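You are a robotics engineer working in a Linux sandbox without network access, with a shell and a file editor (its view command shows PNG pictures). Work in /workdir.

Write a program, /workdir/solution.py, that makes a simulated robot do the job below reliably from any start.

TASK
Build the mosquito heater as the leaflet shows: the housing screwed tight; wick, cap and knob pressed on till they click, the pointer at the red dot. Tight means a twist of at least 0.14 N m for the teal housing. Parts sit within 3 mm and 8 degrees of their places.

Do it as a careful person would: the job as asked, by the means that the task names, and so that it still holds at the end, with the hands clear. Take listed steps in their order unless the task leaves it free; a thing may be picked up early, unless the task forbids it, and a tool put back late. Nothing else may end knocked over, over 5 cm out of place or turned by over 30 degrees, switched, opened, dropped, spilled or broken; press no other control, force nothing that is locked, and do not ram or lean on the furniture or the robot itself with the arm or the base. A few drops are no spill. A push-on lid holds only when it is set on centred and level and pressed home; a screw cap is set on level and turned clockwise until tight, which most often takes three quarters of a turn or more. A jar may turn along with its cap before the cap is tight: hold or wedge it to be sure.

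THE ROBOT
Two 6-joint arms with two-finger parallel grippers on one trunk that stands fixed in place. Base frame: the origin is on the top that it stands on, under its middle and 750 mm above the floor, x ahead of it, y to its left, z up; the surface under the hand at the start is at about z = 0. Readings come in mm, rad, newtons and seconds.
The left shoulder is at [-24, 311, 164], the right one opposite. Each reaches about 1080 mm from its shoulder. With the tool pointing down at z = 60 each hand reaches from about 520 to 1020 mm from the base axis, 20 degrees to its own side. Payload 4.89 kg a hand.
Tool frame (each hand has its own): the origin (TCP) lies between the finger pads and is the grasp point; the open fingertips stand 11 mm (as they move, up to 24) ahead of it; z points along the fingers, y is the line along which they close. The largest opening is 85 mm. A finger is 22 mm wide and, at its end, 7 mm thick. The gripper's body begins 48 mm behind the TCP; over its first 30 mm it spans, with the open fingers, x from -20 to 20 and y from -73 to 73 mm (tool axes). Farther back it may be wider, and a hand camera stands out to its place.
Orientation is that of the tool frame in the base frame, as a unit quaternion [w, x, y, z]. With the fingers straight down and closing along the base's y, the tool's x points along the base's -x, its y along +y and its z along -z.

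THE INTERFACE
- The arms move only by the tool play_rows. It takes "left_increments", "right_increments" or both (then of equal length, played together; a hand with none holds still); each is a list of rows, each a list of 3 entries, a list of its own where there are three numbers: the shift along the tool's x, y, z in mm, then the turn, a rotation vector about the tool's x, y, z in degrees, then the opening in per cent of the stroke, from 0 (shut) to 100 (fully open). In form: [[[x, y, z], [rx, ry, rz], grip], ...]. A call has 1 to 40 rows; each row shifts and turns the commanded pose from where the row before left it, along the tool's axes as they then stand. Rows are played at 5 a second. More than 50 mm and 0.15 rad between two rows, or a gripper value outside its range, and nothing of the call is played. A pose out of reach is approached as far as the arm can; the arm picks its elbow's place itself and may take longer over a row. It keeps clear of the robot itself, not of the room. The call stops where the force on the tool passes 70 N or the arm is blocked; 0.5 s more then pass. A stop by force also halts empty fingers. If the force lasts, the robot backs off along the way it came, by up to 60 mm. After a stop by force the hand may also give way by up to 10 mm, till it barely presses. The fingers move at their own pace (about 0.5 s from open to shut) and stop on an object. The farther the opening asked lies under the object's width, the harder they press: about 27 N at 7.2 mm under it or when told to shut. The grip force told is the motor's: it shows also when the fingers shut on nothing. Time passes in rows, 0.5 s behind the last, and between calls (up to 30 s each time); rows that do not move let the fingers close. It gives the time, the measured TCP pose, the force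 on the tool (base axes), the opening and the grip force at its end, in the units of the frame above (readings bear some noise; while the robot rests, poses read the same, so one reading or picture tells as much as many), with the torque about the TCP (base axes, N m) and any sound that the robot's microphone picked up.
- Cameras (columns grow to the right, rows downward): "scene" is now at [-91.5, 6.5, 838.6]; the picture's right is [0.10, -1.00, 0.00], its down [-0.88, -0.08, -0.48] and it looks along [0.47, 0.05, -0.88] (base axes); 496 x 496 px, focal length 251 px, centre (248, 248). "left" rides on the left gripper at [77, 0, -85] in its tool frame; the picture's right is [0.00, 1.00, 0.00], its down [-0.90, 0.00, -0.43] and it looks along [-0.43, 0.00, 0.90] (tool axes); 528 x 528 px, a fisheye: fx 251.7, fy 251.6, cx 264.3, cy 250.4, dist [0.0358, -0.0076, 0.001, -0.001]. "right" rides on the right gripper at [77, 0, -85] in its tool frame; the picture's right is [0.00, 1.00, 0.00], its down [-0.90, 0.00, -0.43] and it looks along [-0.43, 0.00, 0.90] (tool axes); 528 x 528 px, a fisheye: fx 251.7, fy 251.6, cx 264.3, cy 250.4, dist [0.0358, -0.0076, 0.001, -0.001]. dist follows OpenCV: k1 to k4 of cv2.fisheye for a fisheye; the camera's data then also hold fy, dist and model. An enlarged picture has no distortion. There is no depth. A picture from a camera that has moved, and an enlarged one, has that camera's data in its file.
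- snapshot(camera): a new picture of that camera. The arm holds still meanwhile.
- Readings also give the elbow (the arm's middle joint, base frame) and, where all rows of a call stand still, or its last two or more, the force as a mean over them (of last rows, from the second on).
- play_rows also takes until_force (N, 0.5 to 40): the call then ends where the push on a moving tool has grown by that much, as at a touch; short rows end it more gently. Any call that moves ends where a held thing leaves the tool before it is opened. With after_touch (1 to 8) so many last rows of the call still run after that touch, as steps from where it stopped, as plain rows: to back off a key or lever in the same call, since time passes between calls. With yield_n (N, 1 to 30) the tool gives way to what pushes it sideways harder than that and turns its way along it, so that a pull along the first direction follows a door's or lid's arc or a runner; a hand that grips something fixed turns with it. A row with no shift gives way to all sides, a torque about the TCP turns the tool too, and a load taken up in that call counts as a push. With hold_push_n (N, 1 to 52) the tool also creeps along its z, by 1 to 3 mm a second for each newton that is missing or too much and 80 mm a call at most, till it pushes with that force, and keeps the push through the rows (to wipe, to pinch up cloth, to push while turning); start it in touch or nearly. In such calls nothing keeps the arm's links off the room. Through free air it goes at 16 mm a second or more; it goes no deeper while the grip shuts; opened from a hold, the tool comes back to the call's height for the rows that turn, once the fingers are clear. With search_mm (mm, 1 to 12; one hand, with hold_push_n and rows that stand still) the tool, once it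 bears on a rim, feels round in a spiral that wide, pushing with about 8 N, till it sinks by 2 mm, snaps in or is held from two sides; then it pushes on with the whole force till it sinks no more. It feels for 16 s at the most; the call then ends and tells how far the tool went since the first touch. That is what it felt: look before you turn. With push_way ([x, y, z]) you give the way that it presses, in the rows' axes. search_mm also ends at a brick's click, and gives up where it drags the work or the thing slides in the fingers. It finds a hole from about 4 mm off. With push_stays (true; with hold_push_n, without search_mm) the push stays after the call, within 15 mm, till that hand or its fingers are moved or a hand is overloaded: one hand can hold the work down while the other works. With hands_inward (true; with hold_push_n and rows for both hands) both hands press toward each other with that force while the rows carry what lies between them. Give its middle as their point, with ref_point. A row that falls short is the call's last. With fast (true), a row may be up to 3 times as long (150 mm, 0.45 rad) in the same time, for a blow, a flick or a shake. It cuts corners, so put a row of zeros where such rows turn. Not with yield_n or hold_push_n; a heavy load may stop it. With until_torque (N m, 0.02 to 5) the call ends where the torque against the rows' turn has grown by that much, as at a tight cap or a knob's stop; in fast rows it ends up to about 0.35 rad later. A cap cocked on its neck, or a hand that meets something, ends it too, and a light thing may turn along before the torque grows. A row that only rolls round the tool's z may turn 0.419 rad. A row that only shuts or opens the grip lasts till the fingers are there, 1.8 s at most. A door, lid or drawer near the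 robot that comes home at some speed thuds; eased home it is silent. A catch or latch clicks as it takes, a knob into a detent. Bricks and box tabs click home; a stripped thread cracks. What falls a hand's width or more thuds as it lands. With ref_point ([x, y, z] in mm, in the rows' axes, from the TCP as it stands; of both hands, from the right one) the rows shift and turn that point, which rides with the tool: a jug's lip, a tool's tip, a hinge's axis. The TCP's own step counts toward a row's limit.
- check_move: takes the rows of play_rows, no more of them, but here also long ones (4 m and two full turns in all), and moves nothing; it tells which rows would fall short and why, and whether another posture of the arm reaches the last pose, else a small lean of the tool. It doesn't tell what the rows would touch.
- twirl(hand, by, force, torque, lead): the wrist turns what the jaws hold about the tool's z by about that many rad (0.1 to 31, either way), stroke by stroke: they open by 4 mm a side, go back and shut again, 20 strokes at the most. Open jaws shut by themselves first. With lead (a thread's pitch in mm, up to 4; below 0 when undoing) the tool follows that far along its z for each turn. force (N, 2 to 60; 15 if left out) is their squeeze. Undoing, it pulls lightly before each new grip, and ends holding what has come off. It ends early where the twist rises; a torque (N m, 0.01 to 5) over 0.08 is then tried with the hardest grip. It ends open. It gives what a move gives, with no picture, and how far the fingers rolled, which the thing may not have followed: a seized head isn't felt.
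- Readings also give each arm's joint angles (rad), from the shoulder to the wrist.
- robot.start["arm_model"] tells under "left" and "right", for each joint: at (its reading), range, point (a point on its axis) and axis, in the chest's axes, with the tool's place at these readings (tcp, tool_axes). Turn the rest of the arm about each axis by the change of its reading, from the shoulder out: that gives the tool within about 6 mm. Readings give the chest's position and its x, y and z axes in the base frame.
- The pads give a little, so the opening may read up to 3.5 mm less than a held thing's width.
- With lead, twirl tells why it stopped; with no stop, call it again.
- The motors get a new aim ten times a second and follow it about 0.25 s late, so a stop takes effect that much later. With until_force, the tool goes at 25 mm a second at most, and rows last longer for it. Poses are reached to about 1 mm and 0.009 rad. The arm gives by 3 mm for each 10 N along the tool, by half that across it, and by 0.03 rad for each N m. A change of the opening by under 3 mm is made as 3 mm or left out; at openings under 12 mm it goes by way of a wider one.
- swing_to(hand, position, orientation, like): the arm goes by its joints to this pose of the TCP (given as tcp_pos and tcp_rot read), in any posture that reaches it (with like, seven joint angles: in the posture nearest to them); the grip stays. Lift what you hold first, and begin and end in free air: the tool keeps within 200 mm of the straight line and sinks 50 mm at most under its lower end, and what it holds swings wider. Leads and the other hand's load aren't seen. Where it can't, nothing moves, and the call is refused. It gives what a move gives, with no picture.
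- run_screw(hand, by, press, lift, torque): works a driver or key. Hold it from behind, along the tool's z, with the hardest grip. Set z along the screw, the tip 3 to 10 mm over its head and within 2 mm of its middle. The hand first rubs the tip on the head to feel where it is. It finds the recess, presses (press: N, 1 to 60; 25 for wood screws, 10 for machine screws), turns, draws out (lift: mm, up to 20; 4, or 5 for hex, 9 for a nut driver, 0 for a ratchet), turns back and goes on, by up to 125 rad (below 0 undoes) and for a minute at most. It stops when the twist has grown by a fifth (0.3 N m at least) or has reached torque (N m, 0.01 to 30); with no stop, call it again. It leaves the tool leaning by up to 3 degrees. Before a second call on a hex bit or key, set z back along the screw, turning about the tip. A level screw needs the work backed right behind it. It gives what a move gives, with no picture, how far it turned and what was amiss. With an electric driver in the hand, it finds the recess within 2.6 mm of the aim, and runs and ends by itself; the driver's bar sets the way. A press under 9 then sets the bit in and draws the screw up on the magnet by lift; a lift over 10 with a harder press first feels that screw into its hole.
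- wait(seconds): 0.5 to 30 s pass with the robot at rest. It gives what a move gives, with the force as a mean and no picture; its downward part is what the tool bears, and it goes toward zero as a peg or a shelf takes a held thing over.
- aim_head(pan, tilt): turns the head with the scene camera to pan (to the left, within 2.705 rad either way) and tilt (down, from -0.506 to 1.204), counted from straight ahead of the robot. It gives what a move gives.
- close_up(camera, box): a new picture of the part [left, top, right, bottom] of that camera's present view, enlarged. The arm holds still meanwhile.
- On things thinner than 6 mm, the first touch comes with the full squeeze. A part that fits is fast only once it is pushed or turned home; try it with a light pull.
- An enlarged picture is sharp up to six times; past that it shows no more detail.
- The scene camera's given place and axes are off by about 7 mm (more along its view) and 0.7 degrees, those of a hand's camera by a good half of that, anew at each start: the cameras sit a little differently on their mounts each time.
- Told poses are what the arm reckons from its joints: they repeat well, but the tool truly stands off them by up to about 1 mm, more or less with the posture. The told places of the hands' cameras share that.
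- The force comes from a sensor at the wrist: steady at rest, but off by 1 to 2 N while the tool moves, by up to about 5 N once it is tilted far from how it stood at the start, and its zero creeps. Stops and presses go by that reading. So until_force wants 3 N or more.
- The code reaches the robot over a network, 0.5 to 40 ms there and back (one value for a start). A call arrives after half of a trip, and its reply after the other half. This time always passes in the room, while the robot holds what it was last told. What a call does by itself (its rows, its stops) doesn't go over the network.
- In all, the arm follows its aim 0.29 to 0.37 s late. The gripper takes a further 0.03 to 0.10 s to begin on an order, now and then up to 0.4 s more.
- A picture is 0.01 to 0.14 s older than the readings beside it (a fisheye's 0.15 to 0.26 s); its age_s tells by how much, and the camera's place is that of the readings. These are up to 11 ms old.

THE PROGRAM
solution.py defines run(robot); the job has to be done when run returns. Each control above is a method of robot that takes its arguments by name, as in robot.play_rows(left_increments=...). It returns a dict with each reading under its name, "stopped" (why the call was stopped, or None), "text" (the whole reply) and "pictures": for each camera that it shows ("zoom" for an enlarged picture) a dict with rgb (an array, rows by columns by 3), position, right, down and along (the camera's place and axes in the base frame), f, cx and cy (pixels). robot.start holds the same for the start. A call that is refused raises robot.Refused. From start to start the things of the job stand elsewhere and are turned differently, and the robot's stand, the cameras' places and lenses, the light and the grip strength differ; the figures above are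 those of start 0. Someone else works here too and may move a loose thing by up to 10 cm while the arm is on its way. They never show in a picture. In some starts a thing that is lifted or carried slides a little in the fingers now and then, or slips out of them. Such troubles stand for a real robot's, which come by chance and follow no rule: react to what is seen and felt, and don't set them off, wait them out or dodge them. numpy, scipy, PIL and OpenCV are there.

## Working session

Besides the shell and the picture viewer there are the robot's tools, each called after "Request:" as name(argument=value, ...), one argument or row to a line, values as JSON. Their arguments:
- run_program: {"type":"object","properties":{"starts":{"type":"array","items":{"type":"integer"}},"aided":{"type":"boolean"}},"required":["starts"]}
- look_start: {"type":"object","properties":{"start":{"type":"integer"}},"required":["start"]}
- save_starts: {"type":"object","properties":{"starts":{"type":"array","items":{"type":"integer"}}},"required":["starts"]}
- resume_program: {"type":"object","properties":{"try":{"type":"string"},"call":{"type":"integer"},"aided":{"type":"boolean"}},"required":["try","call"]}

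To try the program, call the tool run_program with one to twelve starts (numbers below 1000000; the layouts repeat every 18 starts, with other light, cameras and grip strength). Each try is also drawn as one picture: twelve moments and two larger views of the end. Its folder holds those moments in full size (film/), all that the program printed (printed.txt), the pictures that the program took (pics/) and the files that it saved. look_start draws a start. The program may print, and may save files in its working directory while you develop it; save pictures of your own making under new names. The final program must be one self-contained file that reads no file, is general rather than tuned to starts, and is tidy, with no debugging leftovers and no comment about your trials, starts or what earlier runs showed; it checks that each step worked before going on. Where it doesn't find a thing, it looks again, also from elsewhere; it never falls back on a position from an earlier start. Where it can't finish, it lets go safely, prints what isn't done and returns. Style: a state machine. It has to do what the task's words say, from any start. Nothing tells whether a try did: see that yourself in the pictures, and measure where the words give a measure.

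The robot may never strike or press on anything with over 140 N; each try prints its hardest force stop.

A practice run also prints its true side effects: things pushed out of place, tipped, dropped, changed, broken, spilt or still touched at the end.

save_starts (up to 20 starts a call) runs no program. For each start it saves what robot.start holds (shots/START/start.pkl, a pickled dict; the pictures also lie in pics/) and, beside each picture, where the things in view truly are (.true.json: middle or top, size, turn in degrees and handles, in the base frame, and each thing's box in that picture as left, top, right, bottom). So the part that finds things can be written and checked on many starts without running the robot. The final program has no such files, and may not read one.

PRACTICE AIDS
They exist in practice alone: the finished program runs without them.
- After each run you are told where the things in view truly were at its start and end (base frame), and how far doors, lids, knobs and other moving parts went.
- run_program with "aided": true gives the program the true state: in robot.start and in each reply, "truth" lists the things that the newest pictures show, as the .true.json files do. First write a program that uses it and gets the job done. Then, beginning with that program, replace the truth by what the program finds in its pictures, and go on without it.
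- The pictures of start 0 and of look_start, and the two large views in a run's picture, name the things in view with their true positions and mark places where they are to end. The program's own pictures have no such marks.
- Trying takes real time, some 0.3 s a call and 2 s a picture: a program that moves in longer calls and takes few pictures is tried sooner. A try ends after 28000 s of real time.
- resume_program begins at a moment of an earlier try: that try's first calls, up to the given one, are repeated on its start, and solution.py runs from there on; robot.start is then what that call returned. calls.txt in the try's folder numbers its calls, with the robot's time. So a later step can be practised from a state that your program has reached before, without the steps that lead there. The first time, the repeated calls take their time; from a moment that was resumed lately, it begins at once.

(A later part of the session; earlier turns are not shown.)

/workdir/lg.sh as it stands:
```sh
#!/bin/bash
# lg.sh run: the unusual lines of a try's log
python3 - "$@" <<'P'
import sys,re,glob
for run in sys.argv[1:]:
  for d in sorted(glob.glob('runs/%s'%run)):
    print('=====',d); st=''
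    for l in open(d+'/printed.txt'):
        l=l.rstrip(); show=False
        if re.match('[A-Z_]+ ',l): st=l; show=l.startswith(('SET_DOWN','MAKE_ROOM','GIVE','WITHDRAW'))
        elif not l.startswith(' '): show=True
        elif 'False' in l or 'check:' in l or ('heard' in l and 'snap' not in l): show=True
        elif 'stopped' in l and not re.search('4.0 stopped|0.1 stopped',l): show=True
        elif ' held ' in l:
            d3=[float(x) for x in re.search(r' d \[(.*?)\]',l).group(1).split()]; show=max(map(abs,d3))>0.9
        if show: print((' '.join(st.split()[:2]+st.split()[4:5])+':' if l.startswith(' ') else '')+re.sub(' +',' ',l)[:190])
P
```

```bash
cd /workdir && ./lg.sh '025*' | cut -c1-150 | head -50
```

```text
===== runs/025_start4
APPROACH housing 125: #127 check: 12 right hand would fall short: row 11, 12 (row 11: the arm would meet the robot's body; short by 41.0 mm and 0.209 
APPROACH housing 125: #128 check: 12 right hand would fall short: row 11, 12 (row 11: the arm would meet the robot's body; short by 39.0 mm and 0.209 
APPROACH housing 125: #129 check: 12 right hand would fall short: row 11, 12 (row 11: the arm would meet the robot's body; short by 47.0 mm and 0.209 
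APPROACH housing 125: #130 check: 7 right hand would fall short: row 6, 7 (row 6: the arm would meet the robot's body; short by 38.0 mm and 0.192 rad;
APPROACH housing 125: #131 check: 8 right hand would fall short: row 7, 8 (row 7: the arm would meet the robot's body; short by 39.0 mm and 0.209 rad;
APPROACH housing 125: #132 check: 7 right hand would fall short: row 6, 7 (row 6: the arm would meet the robot's body; short by 46.0 mm and 0.192 rad;
APPROACH housing 125: #133 check: 7 right hand would fall short: row 6, 7 (row 6: the arm would meet the robot's body; short by 54.0 mm and 0.332 rad;
APPROACH housing 125: #134 check: 8 right hand would fall short: row 7, 8 (row 7: the arm would meet the robot's body; short by 54.0 mm and 0.332 rad;
APPROACH housing 125: #135 check: 7 right hand would fall short: row 6, 7 (row 6: the arm would meet the robot's body; short by 63.0 mm and 0.314 rad;
APPROACH housing 125: #136 check: 12 right hand would fall short: row 11, 12 (row 11: the arm would meet the robot's body; short by 54.0 mm and 0.332 
APPROACH housing 125: #137 check: 12 right hand would fall short: row 11, 12 (row 11: the arm would meet the robot's body; short by 54.0 mm and 0.332 
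APPROACH housing 125: #138 check: 12 right hand would fall short: row 11, 12 (row 11: the arm would meet the robot's body; short by 64.0 mm and 0.332 
CARRY housing 145: hover False [ 35.47 174.62 42.57 -1.58 0. ] inf 0
SET_DOWN housing right call 146 t 240 cpu 37
APPROACH housing 159: #161 check: 7 right hand would fall short: row 6, 7 (row 6: the arm would meet the other arm; short by 15.0 mm and 0.0 rad; no c
APPROACH housing 159: #162 check: 8 right hand would fall short: row 7, 8 (row 7: the arm would meet the other arm; short by 5.0 mm and 0.052 rad; no 
APPROACH housing 159: #163 check: 9 right hand would fall short: row 8, 9 (row 8: the arm would meet the other arm; short by 5.0 mm and 0.052 rad; no 
APPROACH housing 159: #164 check: 7 right hand would fall short: row 7 (row 7: the arm would meet the other arm; short by 29.0 mm and 0.0 rad; no clea
APPROACH housing 159: #165 check: 7 right hand would fall short: row 7 (row 7: the arm would meet the other arm; short by 29.0 mm and 0.0 rad; no clea
APPROACH housing 159: #166 check: 8 right hand would fall short: row 8 (row 8: the arm would meet the other arm; short by 29.0 mm and 0.0 rad; no clea
APPROACH housing 159: #167 check: 6 right hand would fall short: row 6 (row 6: the arm would meet the robot's body; short by 23.0 mm and 0.0 rad; no c
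APPROACH housing 159: #168 check: 7 right hand would fall short: row 7 (row 7: the arm would meet the robot's body; short by 23.0 mm and 0.0 rad; no c
APPROACH housing 159: #169 check: 8 right hand would fall short: row 8 (row 8: the arm would meet the robot's body; short by 23.0 mm and 0.0 rad; no c
APPROACH housing 159: #170 check: 12 right hand would fall short: row 12 (row 12: the arm would meet the robot's body; short by 22.0 mm and 0.0 rad; n
APPROACH housing 159: #171 check: 12 right hand would fall short: row 12 (row 12: the arm would meet the robot's body; short by 22.0 mm and 0.0 rad; n
APPROACH housing 159: #172 check: 12 right hand would fall short: row 12 (row 12: the arm would meet the robot's body; short by 22.0 mm and 0.0 rad; n
APPROACH housing 159: #173 check: 12 right hand would fall short: row 12 (row 12: the arm would meet the other arm; short by 29.0 mm and 0.0 rad; no c
APPROACH housing 159: #174 check: 12 right hand would fall short: row 12 (row 12: the arm would meet the other arm; short by 29.0 mm and 0.0 rad; no c
APPROACH housing 159: #175 check: 12 right hand would fall short: row 12 (row 12: the arm would meet the other arm; short by 29.0 mm and 0.0 rad; no c
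APPROACH housing 159: #176 check: 6 right hand would fall short: row 6 (row 6: the arm would meet the robot's body; short by 15.0 mm and 0.0 rad; no c
APPROACH housing 159: #177 check: 7 right hand would fall short: row 7 (row 7: the arm would meet the robot's body; short by 15.0 mm and 0.0 rad; no c
APPROACH housing 159: #178 check: 8 right hand would fall short: row 8 (row 8: the arm would meet the robot's body; short by 14.0 mm and 0.0 rad; no c
APPROACH housing 159: #179 check: 12 right hand would fall short: row 12 (row 12: the arm would meet the robot's body; short by 15.0 mm and 0.0 rad; n
APPROACH housing 159: #180 check: 12 right hand would fall short: row 12 (row 12: the arm would meet the robot's body; short by 15.0 mm and 0.0 rad; n
APPROACH housing 159: #181 check: 12 right hand would fall short: row 12 (row 12: the arm would meet the robot's body; short by 15.0 mm and 0.0 rad; n
CARRY housing 188: hover False [ 35.01 245.37 40.96 -210.15 30. ] inf 0
SET_DOWN housing right call 189 t 314 cpu 77
SET_DOWN housing 189: #190 check: 13 right hand would fall short: row 13 (row 13: the arm would meet the other arm; short by 11.0 mm and 0.0 rad; no c
SET_DOWN housing 189: #191 check: 13 right hand would fall short: row 13 (row 13: the arm would meet the other arm; short by 11.0 mm and 0.0 rad; no c
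SET_DOWN housing 189: #192 check: 13 right hand would fall short: row 13 (row 13: the arm would meet the other arm; short by 11.0 mm and 0.0 rad; no c
WITHDRAW knob left call 393 t 674 cpu 139
The heater is built.
```

```bash
cd /workdir && cat mk.sh && wc -l src/*.py && cat src/a_model.py src/b_vision.py
```

```text
#!/bin/bash
# mk.sh [run-folder call [extra.py]]: development build;  mk.sh final: clean build
if [ "$1" = final ]; then cat src/[a-e]_*.py > solution.py; else
cat src/[a-e]_*.py src/z_debug.py > solution.py
if [ -n "$2" ]; then python3 -c "import pickle;print('CALL=$2');print('BLOB=',repr(pickle.load(open('runs/$1/states.pkl','rb'))[$2]))" >> solution.py; fi
if [ -n "$3" ]; then cat $3 >> solution.py; fi
fi
python3 -c "import solution"
  212 src/a_model.py
  375 src/b_vision.py
  278 src/c_arm.py
  244 src/d_scene.py
  630 src/e_job.py
   84 src/z_debug.py
 1823 total
"""Builds the mosquito heater in the leaflet's order with two arms.

Things are found by fitting their outlines to pictures of the hand cameras,
which are first calibrated on the heater's foot. A state machine then takes
each part through: find, pick, carry, insert, fasten, inspect.
Lengths are in mm, angles in degrees, poses are 4 x 4 matrices in the base frame.
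"""
import itertools
from dataclasses import dataclass, field, replace
from enum import Enum, auto

import cv2
import numpy as np
from scipy.optimize import least_squares
from scipy.spatial.transform import Rotation

X, Y, Z = np.eye(3)


class Setback(Exception):
    """A step did not work out; the state machine decides how to go on."""


# ---------------------------------------------------------------- geometry

def pose(place=(0, 0, 0), turn=np.eye(3)):
    """Pose(s) from place(s) and rotation matrix or matrices."""
    place = np.asarray(place, float)
    out = np.zeros(np.broadcast_shapes(place.shape[:-1], turn.shape[:-2]) + (4, 4))
    out[..., :3, :3], out[..., :3, 3], out[..., 3, 3] = turn, place, 1
    return out


def about(axis, degrees):
    return Rotation.from_rotvec(np.multiply.outer(np.radians(degrees), axis)).as_matrix()


def shifted(frame, by):
    return pose(by) @ frame


def to_world(frame, points):
    return points @ np.swapaxes(frame[..., :3, :3], -1, -2) + frame[..., None, :3, 3]


def to_local(frame, points):
    return (points - frame[:3, 3]) @ frame[:3, :3]


def point_of(frame, point):
    return frame[..., :3, 3] + frame[..., :3, :3] @ point


def apart(a, b):
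    """Level distance between points."""
    return np.linalg.norm(np.asarray(a)[..., :2] - np.asarray(b)[..., :2], axis=-1)


def unit(vectors):
    return vectors / (np.linalg.norm(vectors, axis=-1, keepdims=True) + 1e-12)


def heading(vector):
    return float(np.degrees(np.arctan2(vector[1], vector[0])))


def lean(frame):
    """Angle between a frame's z and the vertical."""
    return float(np.degrees(np.arccos(np.clip(frame[2, 2], -1, 1))))


def wrapped(degrees):
    return (degrees + 180) % 360 - 180


def grid(*axes):
    return np.stack(np.meshgrid(*axes, indexing="ij"), -1).reshape(-1, len(axes))


# ------------------------------------------------------- the things' shapes

def line_marks(start, end, count):
    """Edge samples (point, tangent) along a straight line."""
    start, end = np.array(start, float), np.array(end, float)
    return [(start + (end - start) * (i + 0.5) / count, unit(end - start)) for i in range(count)]


def circle_marks(middle, radius, count):
    turns = about(Z, np.arange(count) * 360 / count)
    return [(np.add(middle, radius * t[:, 0]), t[:, 1]) for t in turns]


def square_marks(half, height, count):
    return [mark for t in about(Z, [0, 90, 180, 270])
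            for mark in line_marks(t @ (half, -half, height), t @ (half, half, height), count)]


STANDING, LYING, UPSIDE_DOWN = 0, 90, 180


@dataclass
class Shape:
    """A thing in its own frame: z along its axis, from its underside."""
    colour: str
    tubes: list = field(default_factory=list)   # (inner radius, outer radius, from z, to z)
    rims: list = field(default_factory=list)    # circular edges (radius, z)
    marks: list = field(default_factory=list)   # other edges (point, tangent)
    shoulder: float = 0                         # radius to which the top of the last tube is rounded

    @property
    def radius(self):
        return max(tube[1] for tube in self.tubes)

    @property
    def height(self):
        return max(self.tubes[-1][3] + self.shoulder, *(z for _, z in self.rims))

    @property
    def middle(self):
        return self.height / 2 * Z

    @property
    def reach(self):
        """Radius of the ball around its middle that holds it."""
        return float(np.hypot(self.radius, self.height / 2))

    @property
    def ways(self):
        """The leans at which it can rest."""
        return (STANDING, LYING, UPSIDE_DOWN) if self.tubes[-1][1] > self.height / 4 else (STANDING, LYING)

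    def skin(self):
        """Points on its flanks and along its axis."""
        return np.array([point + z * Z for _, outer, low, high in self.tubes
                         for z in np.linspace(low, high, int((high - low) / 15) + 2)
                         for point in [0 * X, *(about(Z, np.arange(0, 360, 30)) @ (outer * X))]])

    def stacked(self, other, z):
        """This shape with another on its axis at height z."""
        return Shape(self.colour,
                     self.tubes + [(a, b, z + low, z + high) for a, b, low, high in other.tubes],
                     self.rims + [(r, z + h) for r, h in other.rims], self.marks)


# The foot's frame has its origin under the collar and its x toward the dial.
DECK = 24.0
SHAFT = np.array([74.0, 0.0, DECK])
RED_DOT = SHAFT - 20 * Y
FOOT_MIDDLE = np.array([34.0, 0.0, DECK / 2])
FOOT_HALF = np.array([68.0, 30.0, DECK / 2])
DIAL = Shape("white", marks=circle_marks(RED_DOT, 3, 16) + circle_marks(SHAFT + 9 * Z, 3, 12)
             + [mark for t in about(Z, [20, 70, 120, 170, 220]) for side in (-0.6, 0.6)
                for mark in line_marks(SHAFT + t @ (17.3, side, 0), SHAFT + t @ (20.7, side, 0), 3)])
FOOT = replace(DIAL, tubes=[(20.8, 24.3, DECK, 36)], rims=[(20.8, 35.8), (21.6, 37), (23.6, 37), (24.3, 36)])

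TRAY_HALF, TRAY_FLOOR, TRAY_RIM = 85.0, 5.0, 11.0
TRAY = Shape("grey", marks=square_marks(TRAY_HALF, TRAY_RIM, 12)
             + square_marks(TRAY_HALF - 4, TRAY_RIM, 6))
HOLDER_RADIUS, HOLDER_TOP, HOLDER_FLOOR = 14.0, 54.0, 8.0

# The leaflet's frame lies in the middle of its lower edge, with x toward its back.
LEAFLET_HALF, LEAFLET_LENGTH, LEAFLET_LEAN = 210.0, 297.0, about(Y, 27)
LEAFLET = Shape("white", marks=line_marks(-LEAFLET_HALF * Y, LEAFLET_HALF * Y, 30)
                + [mark for y in (-LEAFLET_HALF, LEAFLET_HALF)
                   for mark in line_marks(y * Y, y * Y + LEAFLET_LEAN @ (100 * Z), 8)])


@dataclass(eq=False)
class Part:
    name: str
    shape: Shape
    width: float        # where it is gripped
    tips: float         # height on the part that the fingertips reach down to
    entry: float = 0    # height of its underside over the table where it starts to engage,
    rest: float = 0     # where it comes to rest,
    seat: float = 0     # and where it is home
    fastening: str = ""


PARTS = [
    Part("refill", Shape("yellow", [(0, 20.2, 0, 38), (0, 15, 38, 44), (4.1, 9, 46, 56)],
                         [(20.1, 0.5), (20.2, 17), (20.2, 35), (9, 46), (9, 56), (5.1, 56), (4.1, 55)]),
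         width=40.4, tips=18, entry=37, rest=24, seat=24),
    Part("wick", Shape("dark", [(0, 3.5, 0, 46), (0, 7.5, 46, 55), (0, 3.5, 55, 79)],
                       [(3.4, 0.8), (7.5, 45.8), (7.1, 55), (3.5, 55), (3.5, 79), (2.5, 80)]),
         width=7, tips=57, entry=80, rest=35, seat=34, fastening="press"),
    Part("housing", Shape("teal", [(25, 29, 0, 70.5), (4.35, 25.3, 70.5, 73.5)],
                          [(29, 0), (25.5, 0), (29, 70.5), (25.3, 70.5), (25.3, 73.5), (24.3, 74.5),
                           (5.35, 74.5), (4.35, 73.5)]),
         width=58, tips=46, entry=44, rest=30.5, seat=24.5, fastening="screw"),
    Part("ring", Shape("clay", [(4.35, 11, 0, 15)],
                       [(11, 0), (5.35, 0), (4.35, 1), (11, 15), (10, 16), (5.35, 16), (4.35, 15)]),
         width=22, tips=3, entry=114, rest=99, seat=99),
    Part("shield", Shape("grey", [(11.8, 14.85, 0, 17.2)],
                         [(14.85, 0), (12.6, 0), (11.8, 0.8), (14.85, 17.6), (14.45, 18), (12.6, 18),
                          (11.8, 17.2)]),
         width=29.7, tips=3, entry=115, rest=99, seat=99),
    Part("cap", Shape("white", [(25.5, 29.1, 0, 26), (8, 27.5, 26, 27.5)],
                      [(29.1, 0), (26, 0), (27.55, 27.5), (8, 30)]),
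         width=58, tips=6, entry=99, rest=96.5, seat=95, fastening="press"),
    Part("knob", Shape("dark", [(0, 13.85, 0, 10), (0, 13.57, 10, 14.2)], [(13.85, 0)], shoulder=1.8),
         width=28, tips=3, entry=33, rest=25.5, seat=24, fastening="press"),
]
REFILL, WICK, HOUSING, RING, SHIELD, CAP, KNOB = PARTS
COLLAR = Part("collar", FOOT, width=48.6, tips=DECK + 3)

POINTER_CORNERS = [(0.85, -1.45, 16.1), (12.2, -1.45, 16.1), (12.2, 1.45, 16.1), (0.85, 1.45, 16.1)]
POINTER = Shape("white", marks=[mark for i, count in enumerate((2, 10, 2, 10))
                                for mark in line_marks(POINTER_CORNERS[i - 1], POINTER_CORNERS[i], count)])
POINTED_KNOB = replace(KNOB.shape, marks=POINTER.marks)


# ------------------------------------------------------------------ vision

class View:
    """An enlarged picture of a hand camera, with the camera's mounting error taken out."""

    def __init__(self, picture, mount):
        axes = np.column_stack([picture[k] for k in ("right", "down", "along")])
        self.told = pose(picture["position"], Rotation.from_matrix(axes).as_matrix())
        self.mount = mount
        self.focal = picture["f"]
        self.centre = np.array([picture["cx"], picture["cy"]]) - 0.5
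        self.rgb = np.asarray(picture["rgb"], np.float32)
        self.tone = np.sqrt(self.rgb + 4)
        self.free = np.ones(self.rgb.shape[:2], np.float32)
        self._edges, self._colours = {}, {}

    @property
    def camera(self):
        return self.told @ self.mount

    @property
    def eye(self):
        return self.camera[:3, 3]

    def project(self, points):
        local = to_local(self.camera, points)
        return self.centre + self.focal * local[..., :2] / np.maximum(local[..., 2:], 1)

    def scale(self, point):
        """Pixels per mm at a point."""
        return self.focal / max(to_local(self.camera, point)[2], 30)

    def block(self, points):
        """Leave out what the convex hull of these points covers."""
        hull = cv2.convexHull(np.clip(self.project(points), -5000, 5000).astype(np.int32))
        cv2.fillConvexPoly(self.free, hull, 0)

    @staticmethod
    def sample(image, pixels):
        flat = pixels.reshape(-1, 2).astype(np.float32)
        rows = np.resize(flat, (len(flat) // 4096 + 1, min(len(flat), 4096), 2))
        values = cv2.remap(image, rows, None, cv2.INTER_LINEAR).reshape((-1,) + image.shape[2:])
        return values[:len(flat)].reshape(pixels.shape[:-1] + image.shape[2:])

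    def edges(self, blur):
        """Saturating edge strength, as a vector at twice the gradient's angle."""
        level = max(round(2 * np.log2(blur)), 0)
        if level not in self._edges:
            sigma = 2 ** (level / 2)
            smooth = cv2.GaussianBlur(self.tone, (0, 0), sigma) * sigma / 8
            gx, gy = cv2.Sobel(smooth, -1, 1, 0), cv2.Sobel(smooth, -1, 0, 1)
            xx, yy, xy = (gx * gx).sum(2), (gy * gy).sum(2), (gx * gy).sum(2)
            size = np.sqrt(xx + yy + 1e-9)
            self._edges[level] = np.dstack([xx - yy, 2 * xy]) / (size * (size + 0.35))[..., None]
        return self._edges[level]

    def colour(self, name):
        """Mask of a colour class; the tests are loose, for the light varies."""
        if not self._colours:
            smooth = cv2.GaussianBlur(self.rgb, (0, 0), 1) + 3
            r, g, b = np.moveaxis(smooth, 2, 0)
            grey = smooth.max(2) < 1.45 * smooth.min(2)
            masks = {
                "yellow": (b < 0.36 * g) & (r > 0.95 * g) & (r < 1.7 * g),
                "teal": (g > 1.35 * r) & (b > 1.25 * r),
                "clay": (r > 1.5 * g) & (b > 0.45 * g),
                "red": (r > 1.7 * g) & (b > 0.7 * g),
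                "grey": grey,
                "white": grey & (g > 0.75 * np.median(g)),
                "dark": grey & (g < 1.1 * np.median(g)),
            }
            self._colours = {key: mask.astype(np.float32) for key, mask in masks.items()}
        return self._colours[name]

    def shows(self, name, points):
        return self.sample(self.colour(name), self.project(points))

    def warmth(self, points):
        red, _, blue = np.moveaxis(self.sample(self.rgb, self.project(points)), -1, 0)
        return (red - blue) / (red + blue + 6)


def hidden_by(tubes, points, eye):
    """Which points lie behind the tubes as seen from eye, all in the tubes' frame."""
    way = eye - points
    rise = np.where(np.abs(way[..., 2]) < 1e-6, 1e-6, way[..., 2])
    a = (way[..., :2] ** 2).sum(-1) + 1e-9
    b = (way[..., :2] * points[..., :2]).sum(-1)
    c = (points[..., :2] ** 2).sum(-1)
    hidden = np.zeros(a.shape, bool)
    for inner, outer, low, high in tubes:
        t0, t1 = (low + 0.1 - points[..., 2]) / rise, (high - 0.1 - points[..., 2]) / rise
        t0, t1 = np.maximum(np.minimum(t0, t1), 0), np.minimum(np.maximum(t0, t1), 1)
        near, first, last = (c + t * (2 * b + a * t) for t in (np.clip(-b / a, t0, t1), t0, t1))
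        hidden |= (t1 > t0) & (near < (outer - 0.2) ** 2) & (np.maximum(first, last) > (inner + 0.2) ** 2)
    return hidden


def shoulder_outline(shape, eyes, density):
    """A rounded shoulder shows an edge only where the line of sight grazes it."""
    _, radius, _, z = shape.tubes[-1]
    outward, tangents, _ = about(Z, np.arange(0, 360, 15 / density)).transpose(2, 0, 1)
    core = (radius - shape.shoulder) * outward + z * Z
    normals = unit(np.cross(tangents, eyes[:, None] - core)) * np.sign(eyes[:, None, 2:] - z)
    return core + shape.shoulder * normals, np.broadcast_to(tangents, normals.shape), normals[..., 2] > -0.05


def outline(shape, poses, eye, density=1.0):
    """Edge points, tangents and their visibility for each pose of a shape."""
    marks = list(shape.marks)
    for radius, z in shape.rims:
        marks += circle_marks((0, 0, z), radius, int(density * (10 + 0.8 * radius)))
    marks = np.broadcast_to(np.array(marks, np.float32), (len(poses), len(marks), 2, 3))
    points, tangents = [marks[:, :, 0]], [marks[:, :, 1]]
    eyes = np.einsum("ni,nij->nj", eye - poses[:, :3, 3], poses[:, :3, :3]).astype(np.float32)
    bearing, distance = np.arctan2(eyes[:, 1], eyes[:, 0]), np.hypot(eyes[:, 0], eyes[:, 1])
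    for (_, radius, low, high), side in itertools.product(shape.tubes, (-1, 1)):
        angle = (bearing + side * np.arccos(radius / np.maximum(distance, radius)))[:, None]
        z = np.linspace(low, high, int(density * (high - low) / 5) + 2, dtype=np.float32)[1:-1]
        flank = np.stack(np.broadcast_arrays(radius * np.cos(angle), radius * np.sin(angle), z), -1)
        points.append(flank)
        tangents.append(np.broadcast_to(Z, flank.shape))
    points, tangents = np.concatenate(points, 1), np.concatenate(tangents, 1)
    edges = points, tangents, ~hidden_by(shape.tubes, points, eyes[:, None])
    if shape.shoulder:
        edges = [np.concatenate(pair, 1) for pair in zip(edges, shoulder_outline(shape, eyes, density))]
    return edges


def drawn(view, poses, points, tangents):
    """Pixels and edge normals of outline points."""
    pixels = view.project(to_world(poses, points))
    along = unit(view.project(to_world(poses, points + 0.1 * tangents)) - pixels)
    return pixels, along[..., ::-1] * (1, -1)


def likeness(view, shape, poses, blur):
    """How well the picture's edges, blurred by so many pixels, follow the outline at each pose."""
    scores = []
    for batch in np.array_split(poses, len(poses) // 1500 + 1):
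        points, tangents, visible = outline(shape, batch, view.eye)
        pixels, normals = drawn(view, batch, points, tangents)
        seen = visible * view.sample(view.free, pixels)
        edge = view.sample(view.edges(blur), pixels)
        nx, ny = normals[..., 0], normals[..., 1]
        match = edge[..., 0] * (nx * nx - ny * ny) + edge[..., 1] * 2 * nx * ny
        scores.append((match * seen).sum(1) / (0.7 * seen.sum(1) + 0.3 * visible.sum(1) + 1))
    return np.concatenate(scores)


def colour_share(view, shape, poses):
    """Share of a round shape's surface that shows its colour, for each pose."""
    points = np.array([((inner + 3 * outer) / 4 * np.cos(a), (inner + 3 * outer) / 4 * np.sin(a), z)
                       for inner, outer, low, high in shape.tubes
                       for z in (0.7 * low + 0.3 * high, high - 1) for a in np.arange(5) * 0.4 * np.pi])
    return view.shows(shape.colour, to_world(poses, points)).mean(1)


@dataclass
class Freedom:
    """The ways in which a pose may vary, each counted in mm."""
    shifts: tuple
    turns: tuple = ()
    pivot: tuple = (0, 0, 0)    # in the thing's frame
    lever: float = 30.0         # turns count as the travel at this distance

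    def __len__(self):
        return len(self.shifts) + len(self.turns)

    def vary(self, frame, amounts):
        amounts, count = np.atleast_2d(amounts), len(self.shifts)
        turn = Rotation.from_rotvec(
            amounts[:, count:] @ np.reshape(self.turns, (-1, 3)) / self.lever).as_matrix() @ frame[:3, :3]
        pivot = frame[:3, :3] @ self.pivot + frame[:3, 3]
        return pose(pivot + amounts[:, :count] @ np.array(self.shifts) - turn @ self.pivot, turn)

    def around(self, frame, spans, step):
        return self.vary(frame, grid(*(step * np.arange(-(s // step), s // step + 1) for s in spans)))


@dataclass
class Fit:
    """A pose found in a picture, with the edge points that bear it out."""
    frame: np.ndarray
    score: float = 0.0      # likeness at the finest scale
    support: float = 0.0    # share of the outline that lies on an edge
    points: np.ndarray = None
    pixels: np.ndarray = None
    normals: np.ndarray = None

    @property
    def evidence(self):
        """Grows with the length of outline that matches, so that unlike poses can be compared."""
        return (self.score - 0.2) * len(self.points) / self.support if self.support else -np.inf

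    def convinces(self, score=0.33, support=0.65):
        return self.score >= score and self.support >= support

    def misses(self, view, frame):
        """Distance in pixels of each edge point from its outline at this pose."""
        return ((view.project(to_world(frame, self.points)) - self.pixels) * self.normals).sum(-1)


def nearest_edges(view, shape, frame, window):
    """Pair the outline with the edges within a window (pixels) of it."""
    points, tangents, visible = (v[0] for v in outline(shape, frame[None], view.eye, 2.0))
    pixels, normals = drawn(view, frame, points, tangents)
    seen = visible & (view.sample(view.free, pixels) > 0.9)
    points, pixels, normals = points[seen], pixels[seen], normals[seen]
    if len(points) < 12:
        return Fit(frame, 0, 0, points, pixels, normals)
    offsets = 0.5 * np.arange(-int(2 * window) - 3, int(2 * window) + 4)
    across = pixels[:, None] + offsets[:, None] * normals[:, None]
    sideways = (normals[:, ::-1] * (1, -1))[:, None]
    smooth = cv2.GaussianBlur(view.tone, (0, 0), 0.8)
    profile = np.mean([view.sample(smooth, across + s * sideways) for s in (-2, -1, 0, 1, 2)], 0)
    slope = np.linalg.norm(profile[:, 2:] - profile[:, :-2], axis=-1)
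    before, here, after, offsets = slope[:, :-2], slope[:, 1:-1], slope[:, 2:], offsets[2:-2]
    peaks = (here >= before) & (here > after) & (here > 0.12)
    best = np.arange(len(here)), (peaks * np.sqrt(here) * np.exp(-(offsets / window) ** 2)).argmax(1)
    bend = np.minimum(before[best] - 2 * here[best] + after[best], -1e-6)
    offset = offsets[best[1]] + 0.25 * (before[best] - after[best]) / bend
    found = peaks[best]
    return Fit(frame, 0, found.sum() / max(seen.sum(), 0.3 * visible.sum()), points[found],
               (pixels + offset[:, None] * normals)[found], normals[found])


def polish(view, shape, frame, freedom):
    """Draw a nearly right pose onto the picture's edges."""
    scale = view.scale(frame[:3, 3])
    for window in (0.7, 0.5, 0.35, 0.35):
        fit = nearest_edges(view, shape, frame, max(window * scale, 1.2))
        if len(fit.points) < 12:
            return Fit(frame)
        miss = fit.misses(view, frame) / scale
        slopes = (fit.misses(view, freedom.vary(frame, 0.01 * np.eye(len(freedom)))) / scale - miss) / 0.01
        weighted = slopes / (1 + (miss / max(0.15, 0.5 / scale)) ** 2)
        step = np.linalg.solve(weighted @ slopes.T + 0.02 * np.eye(len(freedom)), -weighted @ miss)
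        frame = freedom.vary(frame, step)[0]
    fit.frame, fit.score = frame, float(likeness(view, shape, frame[None], 0.25 * scale)[0])
    return fit


def best_of(fits):
    """Of the fits that score about the best, the one with the most evidence."""
    top = max(fit.score for fit in fits)
    return max((fit for fit in fits if fit.score >= top - 0.05), key=lambda fit: fit.evidence)


def best_fit(view, shape, poses, freedom, step, keep=8):
    """Search coarse to fine, from poses that lie about one step apart."""
    if not len(poses):
        return Fit(pose())
    scale = view.scale(poses[:, :3, 3].mean(0))
    neighbours = grid(*[(-1, 0, 1)] * len(freedom))
    while True:
        scores = likeness(view, shape, poses, 0.5 * step * scale)
        ranked = poses[np.argsort(-scores)[:50 * keep]]
        if step * scale < 0.8 or step < 0.3:
            return best_of([polish(view, shape, frame, freedom) for frame in ranked[:2]])
        kept = []
        while len(ranked) and len(kept) < keep:
            kept.append(ranked[0])
            gap = np.abs((ranked - ranked[0]) * (freedom.lever, freedom.lever, freedom.lever, 1))
            ranked = ranked[gap.max((1, 2)) > 0.9 * step]
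        step *= 0.6
        poses = np.concatenate([freedom.vary(frame, step * neighbours) for frame in kept])


def places_near(middle, radius, step):
    """Points on the table's top around a middle."""
    span = np.arange(-radius, radius + step / 2, step)
    places = grid(span, span, [0.0])
    return places[apart(places, 0 * X) <= radius] + (*middle[:2], 0)


DEPTH_STRIDE = 4    # a shift along the line of sight shows so much less than one across it
FLAT, UPRIGHT = Freedom((X, Y)), Freedom((X, Y, Z))
FOOT_FREEDOM = Freedom((X, Y), (Z,), FOOT_MIDDLE, 40)


def find_foot(view, shape, near, radius, calibrated):
    """Look for the foot, starting from its red dot. An uncalibrated camera sees it at a wrong height."""
    poses, turns = [], about(Z, np.arange(0, 360, 2))
    for z in [0] if calibrated else range(-24, 25, 8):
        dots = places_near(near, radius, 2) + (DECK + z) * Z
        for dot in dots[view.shows("red", dots) > 0.5]:
            if view.shows("grey", dot + turns[::20] @ (6 * X)).mean() > 0.6:
                poses.extend(pose(dot - turns @ RED_DOT, turns))
    freedom = FOOT_FREEDOM if calibrated else replace(FOOT_FREEDOM, shifts=UPRIGHT.shifts)
    return best_fit(view, shape, np.array(poses), freedom, 2)


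def find_tray(view, near):
    places = places_near(near, 110, 4)
    floor = grid([-50, 0, 50], [-50, 0, 50], [TRAY_FLOOR])
    places = places[view.shows("grey", places[:, None] + floor).mean(1) > 0.5]
    poses = pose(places[:, None], about(Z, np.arange(-45, 45, 3))).reshape(-1, 4, 4)
    return best_fit(view, TRAY, poses, Freedom((X, Y), (Z,), lever=TRAY_HALF), 4)


def find_leaflet(view, near):
    poses = pose(places_near(near, 120, 5)[:, None], about(Z, np.arange(-16, 17, 2))).reshape(-1, 4, 4)
    edge = grid([0], np.linspace(-0.9, 0.9, 9) * LEAFLET_HALF, [0])
    paper, table = (np.median(view.warmth(to_world(poses, edge + x * X)), 1) for x in (12, -12))
    contrast = table - paper
    return best_fit(view, LEAFLET, poses[contrast >= 0.4 * contrast.max()],
                    Freedom((X, Y), (Z,), lever=0.7 * LEAFLET_HALF), 5)


def resting(shape, places, way):
    """Poses of a round shape that rests in one of the three ways with its middle over the places."""
    turns = about(Z, np.arange(0, 360, 150 / shape.reach) if way == LYING else [0]) @ about(Y, way)
    lift = shape.radius if way == LYING else shape.height / 2
    return pose(places[:, None] + lift * Z - turns @ shape.middle, turns).reshape(-1, 4, 4)


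def with_pointer(view, fit, freedom):
    """A knob's fit turned so that its x lies along the white pointer; void where there is none."""
    frames = fit.frame @ pose(turn=about(Z, np.arange(360)))
    scores = likeness(view, POINTER, frames, 0.5 * view.scale(fit.frame[:3, 3]))
    rivals = np.roll(scores, -scores.argmax())[35:-35]
    if scores.max() < max(0.2, 1.5 * rivals.max()):
        return Fit(fit.frame)
    frame = frames[scores.argmax()]
    return polish(view, POINTED_KNOB, frame, replace(freedom, turns=(*freedom.turns, frame[:3, 2])))


def is_part(part, fit, surely=False):
    """The wick is thin and dark, so its edges are fainter than those of the other parts."""
    if part is WICK:
        return fit.convinces(0.33, 0.62) if surely else fit.convinces(0.24, 0.55)
    return fit.convinces(0.47, 0.84) if surely else fit.convinces()


def fit_loose(view, part, guess, spans):
    """A loose part's pose within spans (x, y, z) of a guess; it may lean on something.

    With no span in z it keeps the guess's height, unless the picture speaks against that.
    """
    shape, poses = part.shape, UPRIGHT.around(guess, spans, 1.5)
    fit, freedom = best_fit(view, shape, poses, UPRIGHT, 1.5), UPRIGHT
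    doubt = max(2.5, 0.014 * np.linalg.norm(guess[:3, 3] - view.eye))
    if not spans[2] and abs((fit.frame - guess)[2, 3]) < doubt:
        fit, freedom = best_fit(view, shape, poses, FLAT, 1.5), FLAT
    on_end = not 1 < lean(guess) < 179
    if not (on_end and is_part(part, fit, surely=True)):
        free = Freedom((X, Y, Z), tuple(guess[:3, :2].T), shape.middle, shape.reach)
        leaning = best_fit(view, shape, poses, free, 2.5, keep=4)
        if leaning.score > fit.score + (0.08 if on_end else 0):
            fit, freedom = leaning, free
    return with_pointer(view, fit, freedom) if part is KNOB and lean(fit.frame) < 45 else fit


def fit_gripped(view, part, guess, pads):
    """A part's pose between the pads. It counts as slid only where the picture calls for that."""
    x, y, z = pads[:3, :3].T
    pointed = part is KNOB and guess[:3, 2] @ z < -0.85
    shape = POINTED_KNOB if pointed else part.shape
    swivel = Freedom((x, y), (y,), to_local(guess, pads[:3, 3]), shape.reach)
    ray = unit(point_of(guess, shape.middle) - view.eye)
    slide = Freedom((np.cross(y, ray), y, DEPTH_STRIDE * ray))
    both = Freedom(slide.shifts, (y,), shape.middle, shape.reach)
    step, ranked = 0.5 + shape.reach / 40, []
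    for freedom, spans, handicap in ((swivel, None, 0), (slide, (14, 0, 4), 0.02),
                                     (swivel, (0, 0, 0.7 * shape.reach), 0.03),
                                     (both, (18, 0, 5, 0.6 * shape.reach), 0.05)):
        fit = (best_fit(view, shape, freedom.around(guess, spans, step), freedom, step) if spans
               else polish(view, shape, guess, freedom))
        fit = with_pointer(view, fit, freedom) if pointed else fit
        shift = point_of(fit.frame, swivel.pivot) - pads[:3, 3]
        across, deep = abs(shift @ slide.shifts[0]), abs(shift @ ray)
        handicap += 0.05 * (not spans and abs(shift @ x) > 0.7) + 0.1 * (deep > 0.7 + 3 * across)
        ranked.append((fit.score - handicap, fit))
    return max(ranked, key=lambda entry: entry[0])[1]
```

```bash
cd /workdir && cat src/c_arm.py
```

```text
# ---------------------------------------------------------------- the arms
# A stance is (x, y, z, yaw, pitch) of the tool. Yaw is the heading of the
# camera's side; a positive pitch leans the wrist toward that side.

STROKE = 85.0
SPARE = 14.0    # the fingers open so much wider than a part
PAD_HALF, PAD_LENGTH = 11.0, 37.5
FINGERS_DOWN = np.diag([1.0, -1.0, -1.0])
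UP, YAW = np.eye(5)[2:4]


def tool_pose(stance):
    stance = np.asarray(stance, float)
    flat = stance.reshape(-1, 5)
    frames = pose(flat[:, :3], about(Z, flat[:, 3]) @ about(Y, flat[:, 4]) @ FINGERS_DOWN)
    return frames.reshape(stance.shape[:-1] + (4, 4))


def stances_for(point, targets, yaws, pitches):
    """Stances that bring a point of the tool's frame to the targets."""
    stances = np.stack(np.broadcast_arrays(*np.transpose(targets), yaws, pitches), -1).astype(float)
    stances[..., :3] -= tool_pose(stances)[..., :3, :3] @ point
    return stances


def between(stances, step, turn=7.5):
    """Stances along a route, at most one step and one turn apart, without the first."""
    out = []
    for a, b in zip(stances, stances[1:]):
        gap = np.subtract(b, a)
        count = int(max(np.linalg.norm(gap[:3]) / step, np.linalg.norm(gap[3:]) / turn)) + 1
        out.extend(np.linspace(a, b, count + 1)[1:])
    return np.array(out)


def alike(stances, stance, pitch_apart):
    return (np.abs(stances - stance) < (45, 45, 45, 40, pitch_apart)).all(-1)


def tip_reach(opening):
    """How far the fingertips stand ahead of the TCP; the fingers swing on links."""
    return np.sqrt(57.15 ** 2 - (opening / 2 - 5.4) ** 2) - 32.7


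def pad_middle(opening):
    return (tip_reach(opening) - PAD_HALF) * Z


def pad_reach(angle):
    """How far a pad's rounded end reaches from its middle, at an angle to the finger."""
    return 4 + 7 * (abs(np.cos(np.radians(angle))) + abs(np.sin(np.radians(angle))))


def righting_pitch(held):
    """The tool's pitch at which a held part is upright."""
    return float(np.degrees(np.arctan2(-held[0, 2], -held[2, 2])))


def hand_balls(opening):
    """The gripper, its camera and the wrist as balls (x, y, z, radius) in the tool frame."""
    tip, inner = tip_reach(opening), opening / 2
    finger = [(x, inner + 3.5, tip - z, 3.5) for x in (-7.5, 0, 7.5) for z in (3.5, 10, 18, 26, 34)]
    finger += [(x, inner + 9, tip - z, 5) for x in (-5, 5) for z in (11, 20, 30)]
    finger += [(x, inner + 14, tip - 41, 7) for x in (-7, 7)]
    low, high = np.array([inner + 25, tip - 50]), np.array([55.5 + 0.75 * opening ** 0.5, -63 - opening / 3.6])
    finger += [(x, *(low + t * (high - low)), 7) for x in (-8, 0, 8) for t in np.linspace(0, 1, 6)]
    finger += [(x, inner + 7, tip - 44, 7) for x in (-13, 13)]
    body = [(0, y, -68, 21) for y in (-22, 0, 22)] + [(0, 0, z, 41) for z in range(-120, -200, -18)]
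    body += [(0, 0, z, 47) for z in (-205, -230, -255)]
    body += [(80, 0, -97, 21), (56, 0, -110, 14), (-40, -8, -100, 23), (-40, 8, -100, 23)]
    return np.array(finger + [(x, -y, z, r) for x, y, z, r in finger] + body, float)


def part_balls(part, frame):
    """A part as balls of no radius."""
    return np.pad(to_world(frame, part.shape.skin()), ((0, 0), (0, 1)))


class Arm:
    SHOULDER_HEIGHT, UPPER_ARM, FOREARM = 164.0, 425.0, 392.0
    WRIST, WRIST_LINK, WRIST_OFFSET = 242.0, 100.0, 134.0
    GIVE = 0.3      # mm for each newton along the tool

    def __init__(self, robot, name, readings):
        self.robot, self.name, self.readings = robot, name, readings
        self.side = 1 if name == "left" else -1
        self.base = np.array(robot.start["arm_model"][name]["point"][0][:2])
        self.bias = np.zeros(3)                         # of the told position, against the camera's
        self.aim, self.aim_known = self.frame, True     # the pose that the rows have asked for
        self.opening = min(self.width, STROKE)
        self.lens = robot.start["pictures"][name]
        self.camera = np.linalg.inv(self.frame) @ View(self.lens, pose()).told
        self.mount, self.calibrated = pose(), False
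        self.clicked = False

    def read(self, what):
        return np.array(self.readings[f"{self.name}_{what}"], float)

    @property
    def frame(self):
        turn = Rotation.from_quat(np.roll(self.read("tcp_rot"), -1))
        return pose(self.read("tcp_pos") + self.bias, turn.as_matrix())

    @property
    def width(self):
        return float(self.read("grip_width"))

    @property
    def twist(self):
        """Torque against a clockwise turn."""
        return float(self.read("ft_torque")[2])

    @property
    def stance(self):
        frame = self.aim
        pitch = np.degrees(np.arctan2(-frame[2, 0], -frame[2, 2]))
        return self.unwound(np.array([*frame[:3, 3], heading(frame[:3, 1]) + 90, pitch]))

    def wrist(self, stances):
        return point_of(tool_pose(stances), -self.WRIST * Z)

    def bearing(self, stances):
        """Heading of the plane in which the arm bends."""
        out = self.wrist(stances)[..., :2] - self.base
        sine = np.minimum(self.WRIST_OFFSET / np.linalg.norm(out, axis=-1), 1)
        return np.degrees(np.arctan2(out[..., 1], out[..., 0]) + self.side * np.arcsin(sine))

    def roll(self, stances):
        """Roughly the last joint's angle from the middle of its range."""
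        return stances[..., 3] - self.bearing(stances) - 180 * self.side

    def unwound(self, stances):
        """The same poses with the yaw that the last joint can reach."""
        roll = self.roll(stances)
        return stances + np.multiply.outer(wrapped(roll) - roll, YAW)

    def might_reach(self, stances):
        return (np.abs(self.roll(stances)) < 165) & (apart(self.wrist(stances), self.base) > 245)

    def balls(self, stances, carried):
        """Centres and radii of the balls that ride on the tool, and of those on wrist and forearm."""
        frames, plane = tool_pose(stances), about(Z, self.bearing(stances))
        ahead, normal = plane[..., 0], plane[..., 1]
        joint = self.wrist(stances) + self.WRIST_LINK * unit(np.cross(normal, frames[..., :3, 2]))
        links = [joint + self.side * t * normal for t in (-15, 30, 80, self.WRIST_OFFSET)]
        out, up = apart(links[-1], self.base), links[-1][..., 2] - self.SHOULDER_HEIGHT
        span = np.hypot(out, up)
        cosine = (self.FOREARM ** 2 + span ** 2 - self.UPPER_ARM ** 2) / (2 * self.FOREARM * span)
        slope = (np.arccos(np.clip(cosine, -1, 1)) - np.arctan2(up, out))[..., None]
        links += [links[-1] + t * (np.sin(slope) * Z - np.cos(slope) * ahead) for t in (55, 110, 165, 220)]
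        return (np.concatenate([to_world(frames, carried[:, :3]), np.stack(links, -2)], -2),
                np.concatenate([carried[:, 3], [50] * len(links)]))

    def _rows(self, frames):
        steps = np.linalg.inv(np.concatenate([self.aim[None], frames[:-1]])) @ frames
        turns = Rotation.from_matrix(steps[:, :3, :3]).as_rotvec(degrees=True)
        return {f"{self.name}_increments": [[step[:3, 3].tolist(), turn.tolist(), 100 * self.opening / STROKE]
                                            for step, turn in zip(steps, turns)]}

    def reaches(self, route):
        """Whether the arm can follow the route without meeting the robot or a joint's end."""
        for coarse in (1, 2, 4):
            stances = between([self.stance, *route], 90 * coarse, 30 * coarse)
            if len(stances) <= 40:
                break
        return "fall short" not in self.robot.check_move(**self._rows(tool_pose(stances)))["text"]

    def play(self, frames, **options):
        """Pass through the poses. Returns why the arm stopped early, or None."""
        for first in range(0, len(frames), 40):
            batch = frames[first:first + 40]
            reply = self.robot.play_rows(**self._rows(batch), **options)
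            self.readings.update(reply)
            self._track(batch[-1], reply["stopped"] or "search_mm" in options, "hold_push_n" in options)
            self.clicked |= any("heard" in line and ("snap" in line or "click" in line)
                                for line in reply["text"].splitlines())
            if reply["stopped"]:
                return reply["stopped"]
        return None

    def _track(self, goal, diverted, pushed):
        """Update the aim. The joints stick a little, so one reading corrects it only in part."""
        actual, force = self.frame, self.read("ft_force")
        loaded = np.linalg.norm(force) > 7
        if pushed:
            self.aim = actual if diverted else shifted(goal, (actual - goal)[2, 3] * Z)
            self.aim, self.aim_known = shifted(self.aim, -self.GIVE * force[2] * Z), False
        elif diverted or np.linalg.norm((goal - actual)[:3, 3]) > (12 if loaded else 4):
            self.aim, self.aim_known = actual, False
        elif loaded:
            self.aim = goal
        else:
            travel = np.linalg.norm((goal - self.aim)[:3, 3])
            share = min(0.1 + np.sqrt(travel) / 25, 0.8) if self.aim_known else 1.0
            error = Rotation.from_matrix(actual[:3, :3] @ goal[:3, :3].T).as_rotvec()
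            turn = Rotation.from_rotvec(error * (share / 2 if self.aim_known else 1)).as_matrix()
            self.aim = pose(goal[:3, 3] + share * (actual - goal)[:3, 3], turn @ goal[:3, :3])
            self.aim_known = True

    def move(self, *route, step=30, turn=7.5, **options):
        """Follow a route and come to rest at its end."""
        stances = between([self.stance, *route, route[-1], route[-1]], step, turn)
        return self.play(tool_pose(stances), **options)

    def stay(self, rows, **options):
        return self.play(np.array([self.aim] * rows), **options)

    def grip(self, opening):
        self.opening = float(np.clip(opening, 0, STROKE))
        self.stay(3)

    def press(self, force, **options):
        """Push straight down."""
        self.stay(4, hold_push_n=force, push_way=(-self.aim[2, :3]).tolist(), **options)

    def ease(self):
        """Take back a downward push."""
        slack = (self.frame - self.aim)[2, 3]
        if slack > 0.8:
            self.move(self.stance + slack * UP)

    def look(self, point, radius):
        """An enlarged picture of what lies within a radius of a point."""
        lens, size = self.lens, self.lens["rgb"].shape[0]
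        ray = to_local(self.frame @ self.camera @ self.mount, point)
        angle = np.arctan2(np.hypot(*ray[:2]), ray[2])
        angle *= 1 + sum(k * angle ** (2 * i + 2) for i, k in enumerate(lens["dist"]))
        half = int(np.clip(lens["f"] * np.arctan(radius / np.linalg.norm(ray)), size / 12, size / 3.4))
        middle = np.array([lens["cx"], lens["cy"]]) + lens["f"] * angle * unit(ray[:2])
        u, v = (int(c) for c in np.clip(middle, half, size - half))
        reply = self.robot.close_up(camera=self.name, box=[u - half, v - half, u + half, v + half])
        return View(reply["pictures"]["zoom"], self.mount)

    def tool_in(self, view):
        """The tool's pose when a picture was taken."""
        return view.told @ np.linalg.inv(self.camera)

    def block_fingers(self, view, front_only=False):
        """Leave the fingers out of a picture; only their front half can hide a gripped part."""
        inner, tip, tool = self.width / 2, tip_reach(self.width), self.tool_in(view)
        depth = np.array([-0.1 if front_only else -1, 1])
        for side in (-1, 1):
            view.block(to_world(tool, grid(12 * depth, side * np.array([inner - 0.7, inner + 13]),
                                           [tip + 0.5, tip - PAD_LENGTH])))
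            view.block(to_world(tool, grid(19 * depth, side * np.array([inner, inner + 33]),
                                           [tip - PAD_LENGTH, tip - 60])))

    def calibrate(self, sights):
        """Take the errors of camera mount and position reading from (tool pose, view, fit) of the foot.

        Returns the foot's pose, or None where the sights don't agree on one.
        """
        level, first = Freedom((X, Y), (Z,)), sights[0][2].frame

        def unpack(x):
            return (pose(x[:3], Rotation.from_rotvec(x[3:6], degrees=True).as_matrix()),
                    level.vary(shifted(first, -first[2, 3] * Z), x[6:])[0])

        def misses(x):
            mount, foot = unpack(x)
            for _, view, _ in sights:
                view.mount = mount
            return [fit.misses(view, foot) / view.scale(foot[:3, 3]) for _, view, fit in sights]

        best = least_squares(lambda x: np.concatenate([*misses(x), x[:3] / 100, x[3:6] / 2]),
                             np.zeros(9), loss="soft_l1", f_scale=0.3).x
        if max(np.median(np.abs(miss)) for miss in misses(best)) > 0.45:
            return None
        self.mount, foot = unpack(best)
        offsets = np.linalg.lstsq(np.vstack([np.column_stack([tool[:3, :3], X, Y]) for tool, _, _ in sights]),
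                                  np.concatenate([(view.told - tool)[:3, 3] for tool, view, _ in sights]),
                                  rcond=None)[0]
        turn = Rotation.from_matrix([tool[:3, :3].T @ view.told[:3, :3] for tool, view, _ in sights]).mean()
        self.camera, self.bias = pose(offsets[:3], turn.as_matrix()), np.append(offsets[3:], 0)
        self.aim, self.calibrated = shifted(self.aim, self.bias), True
        return foot
```

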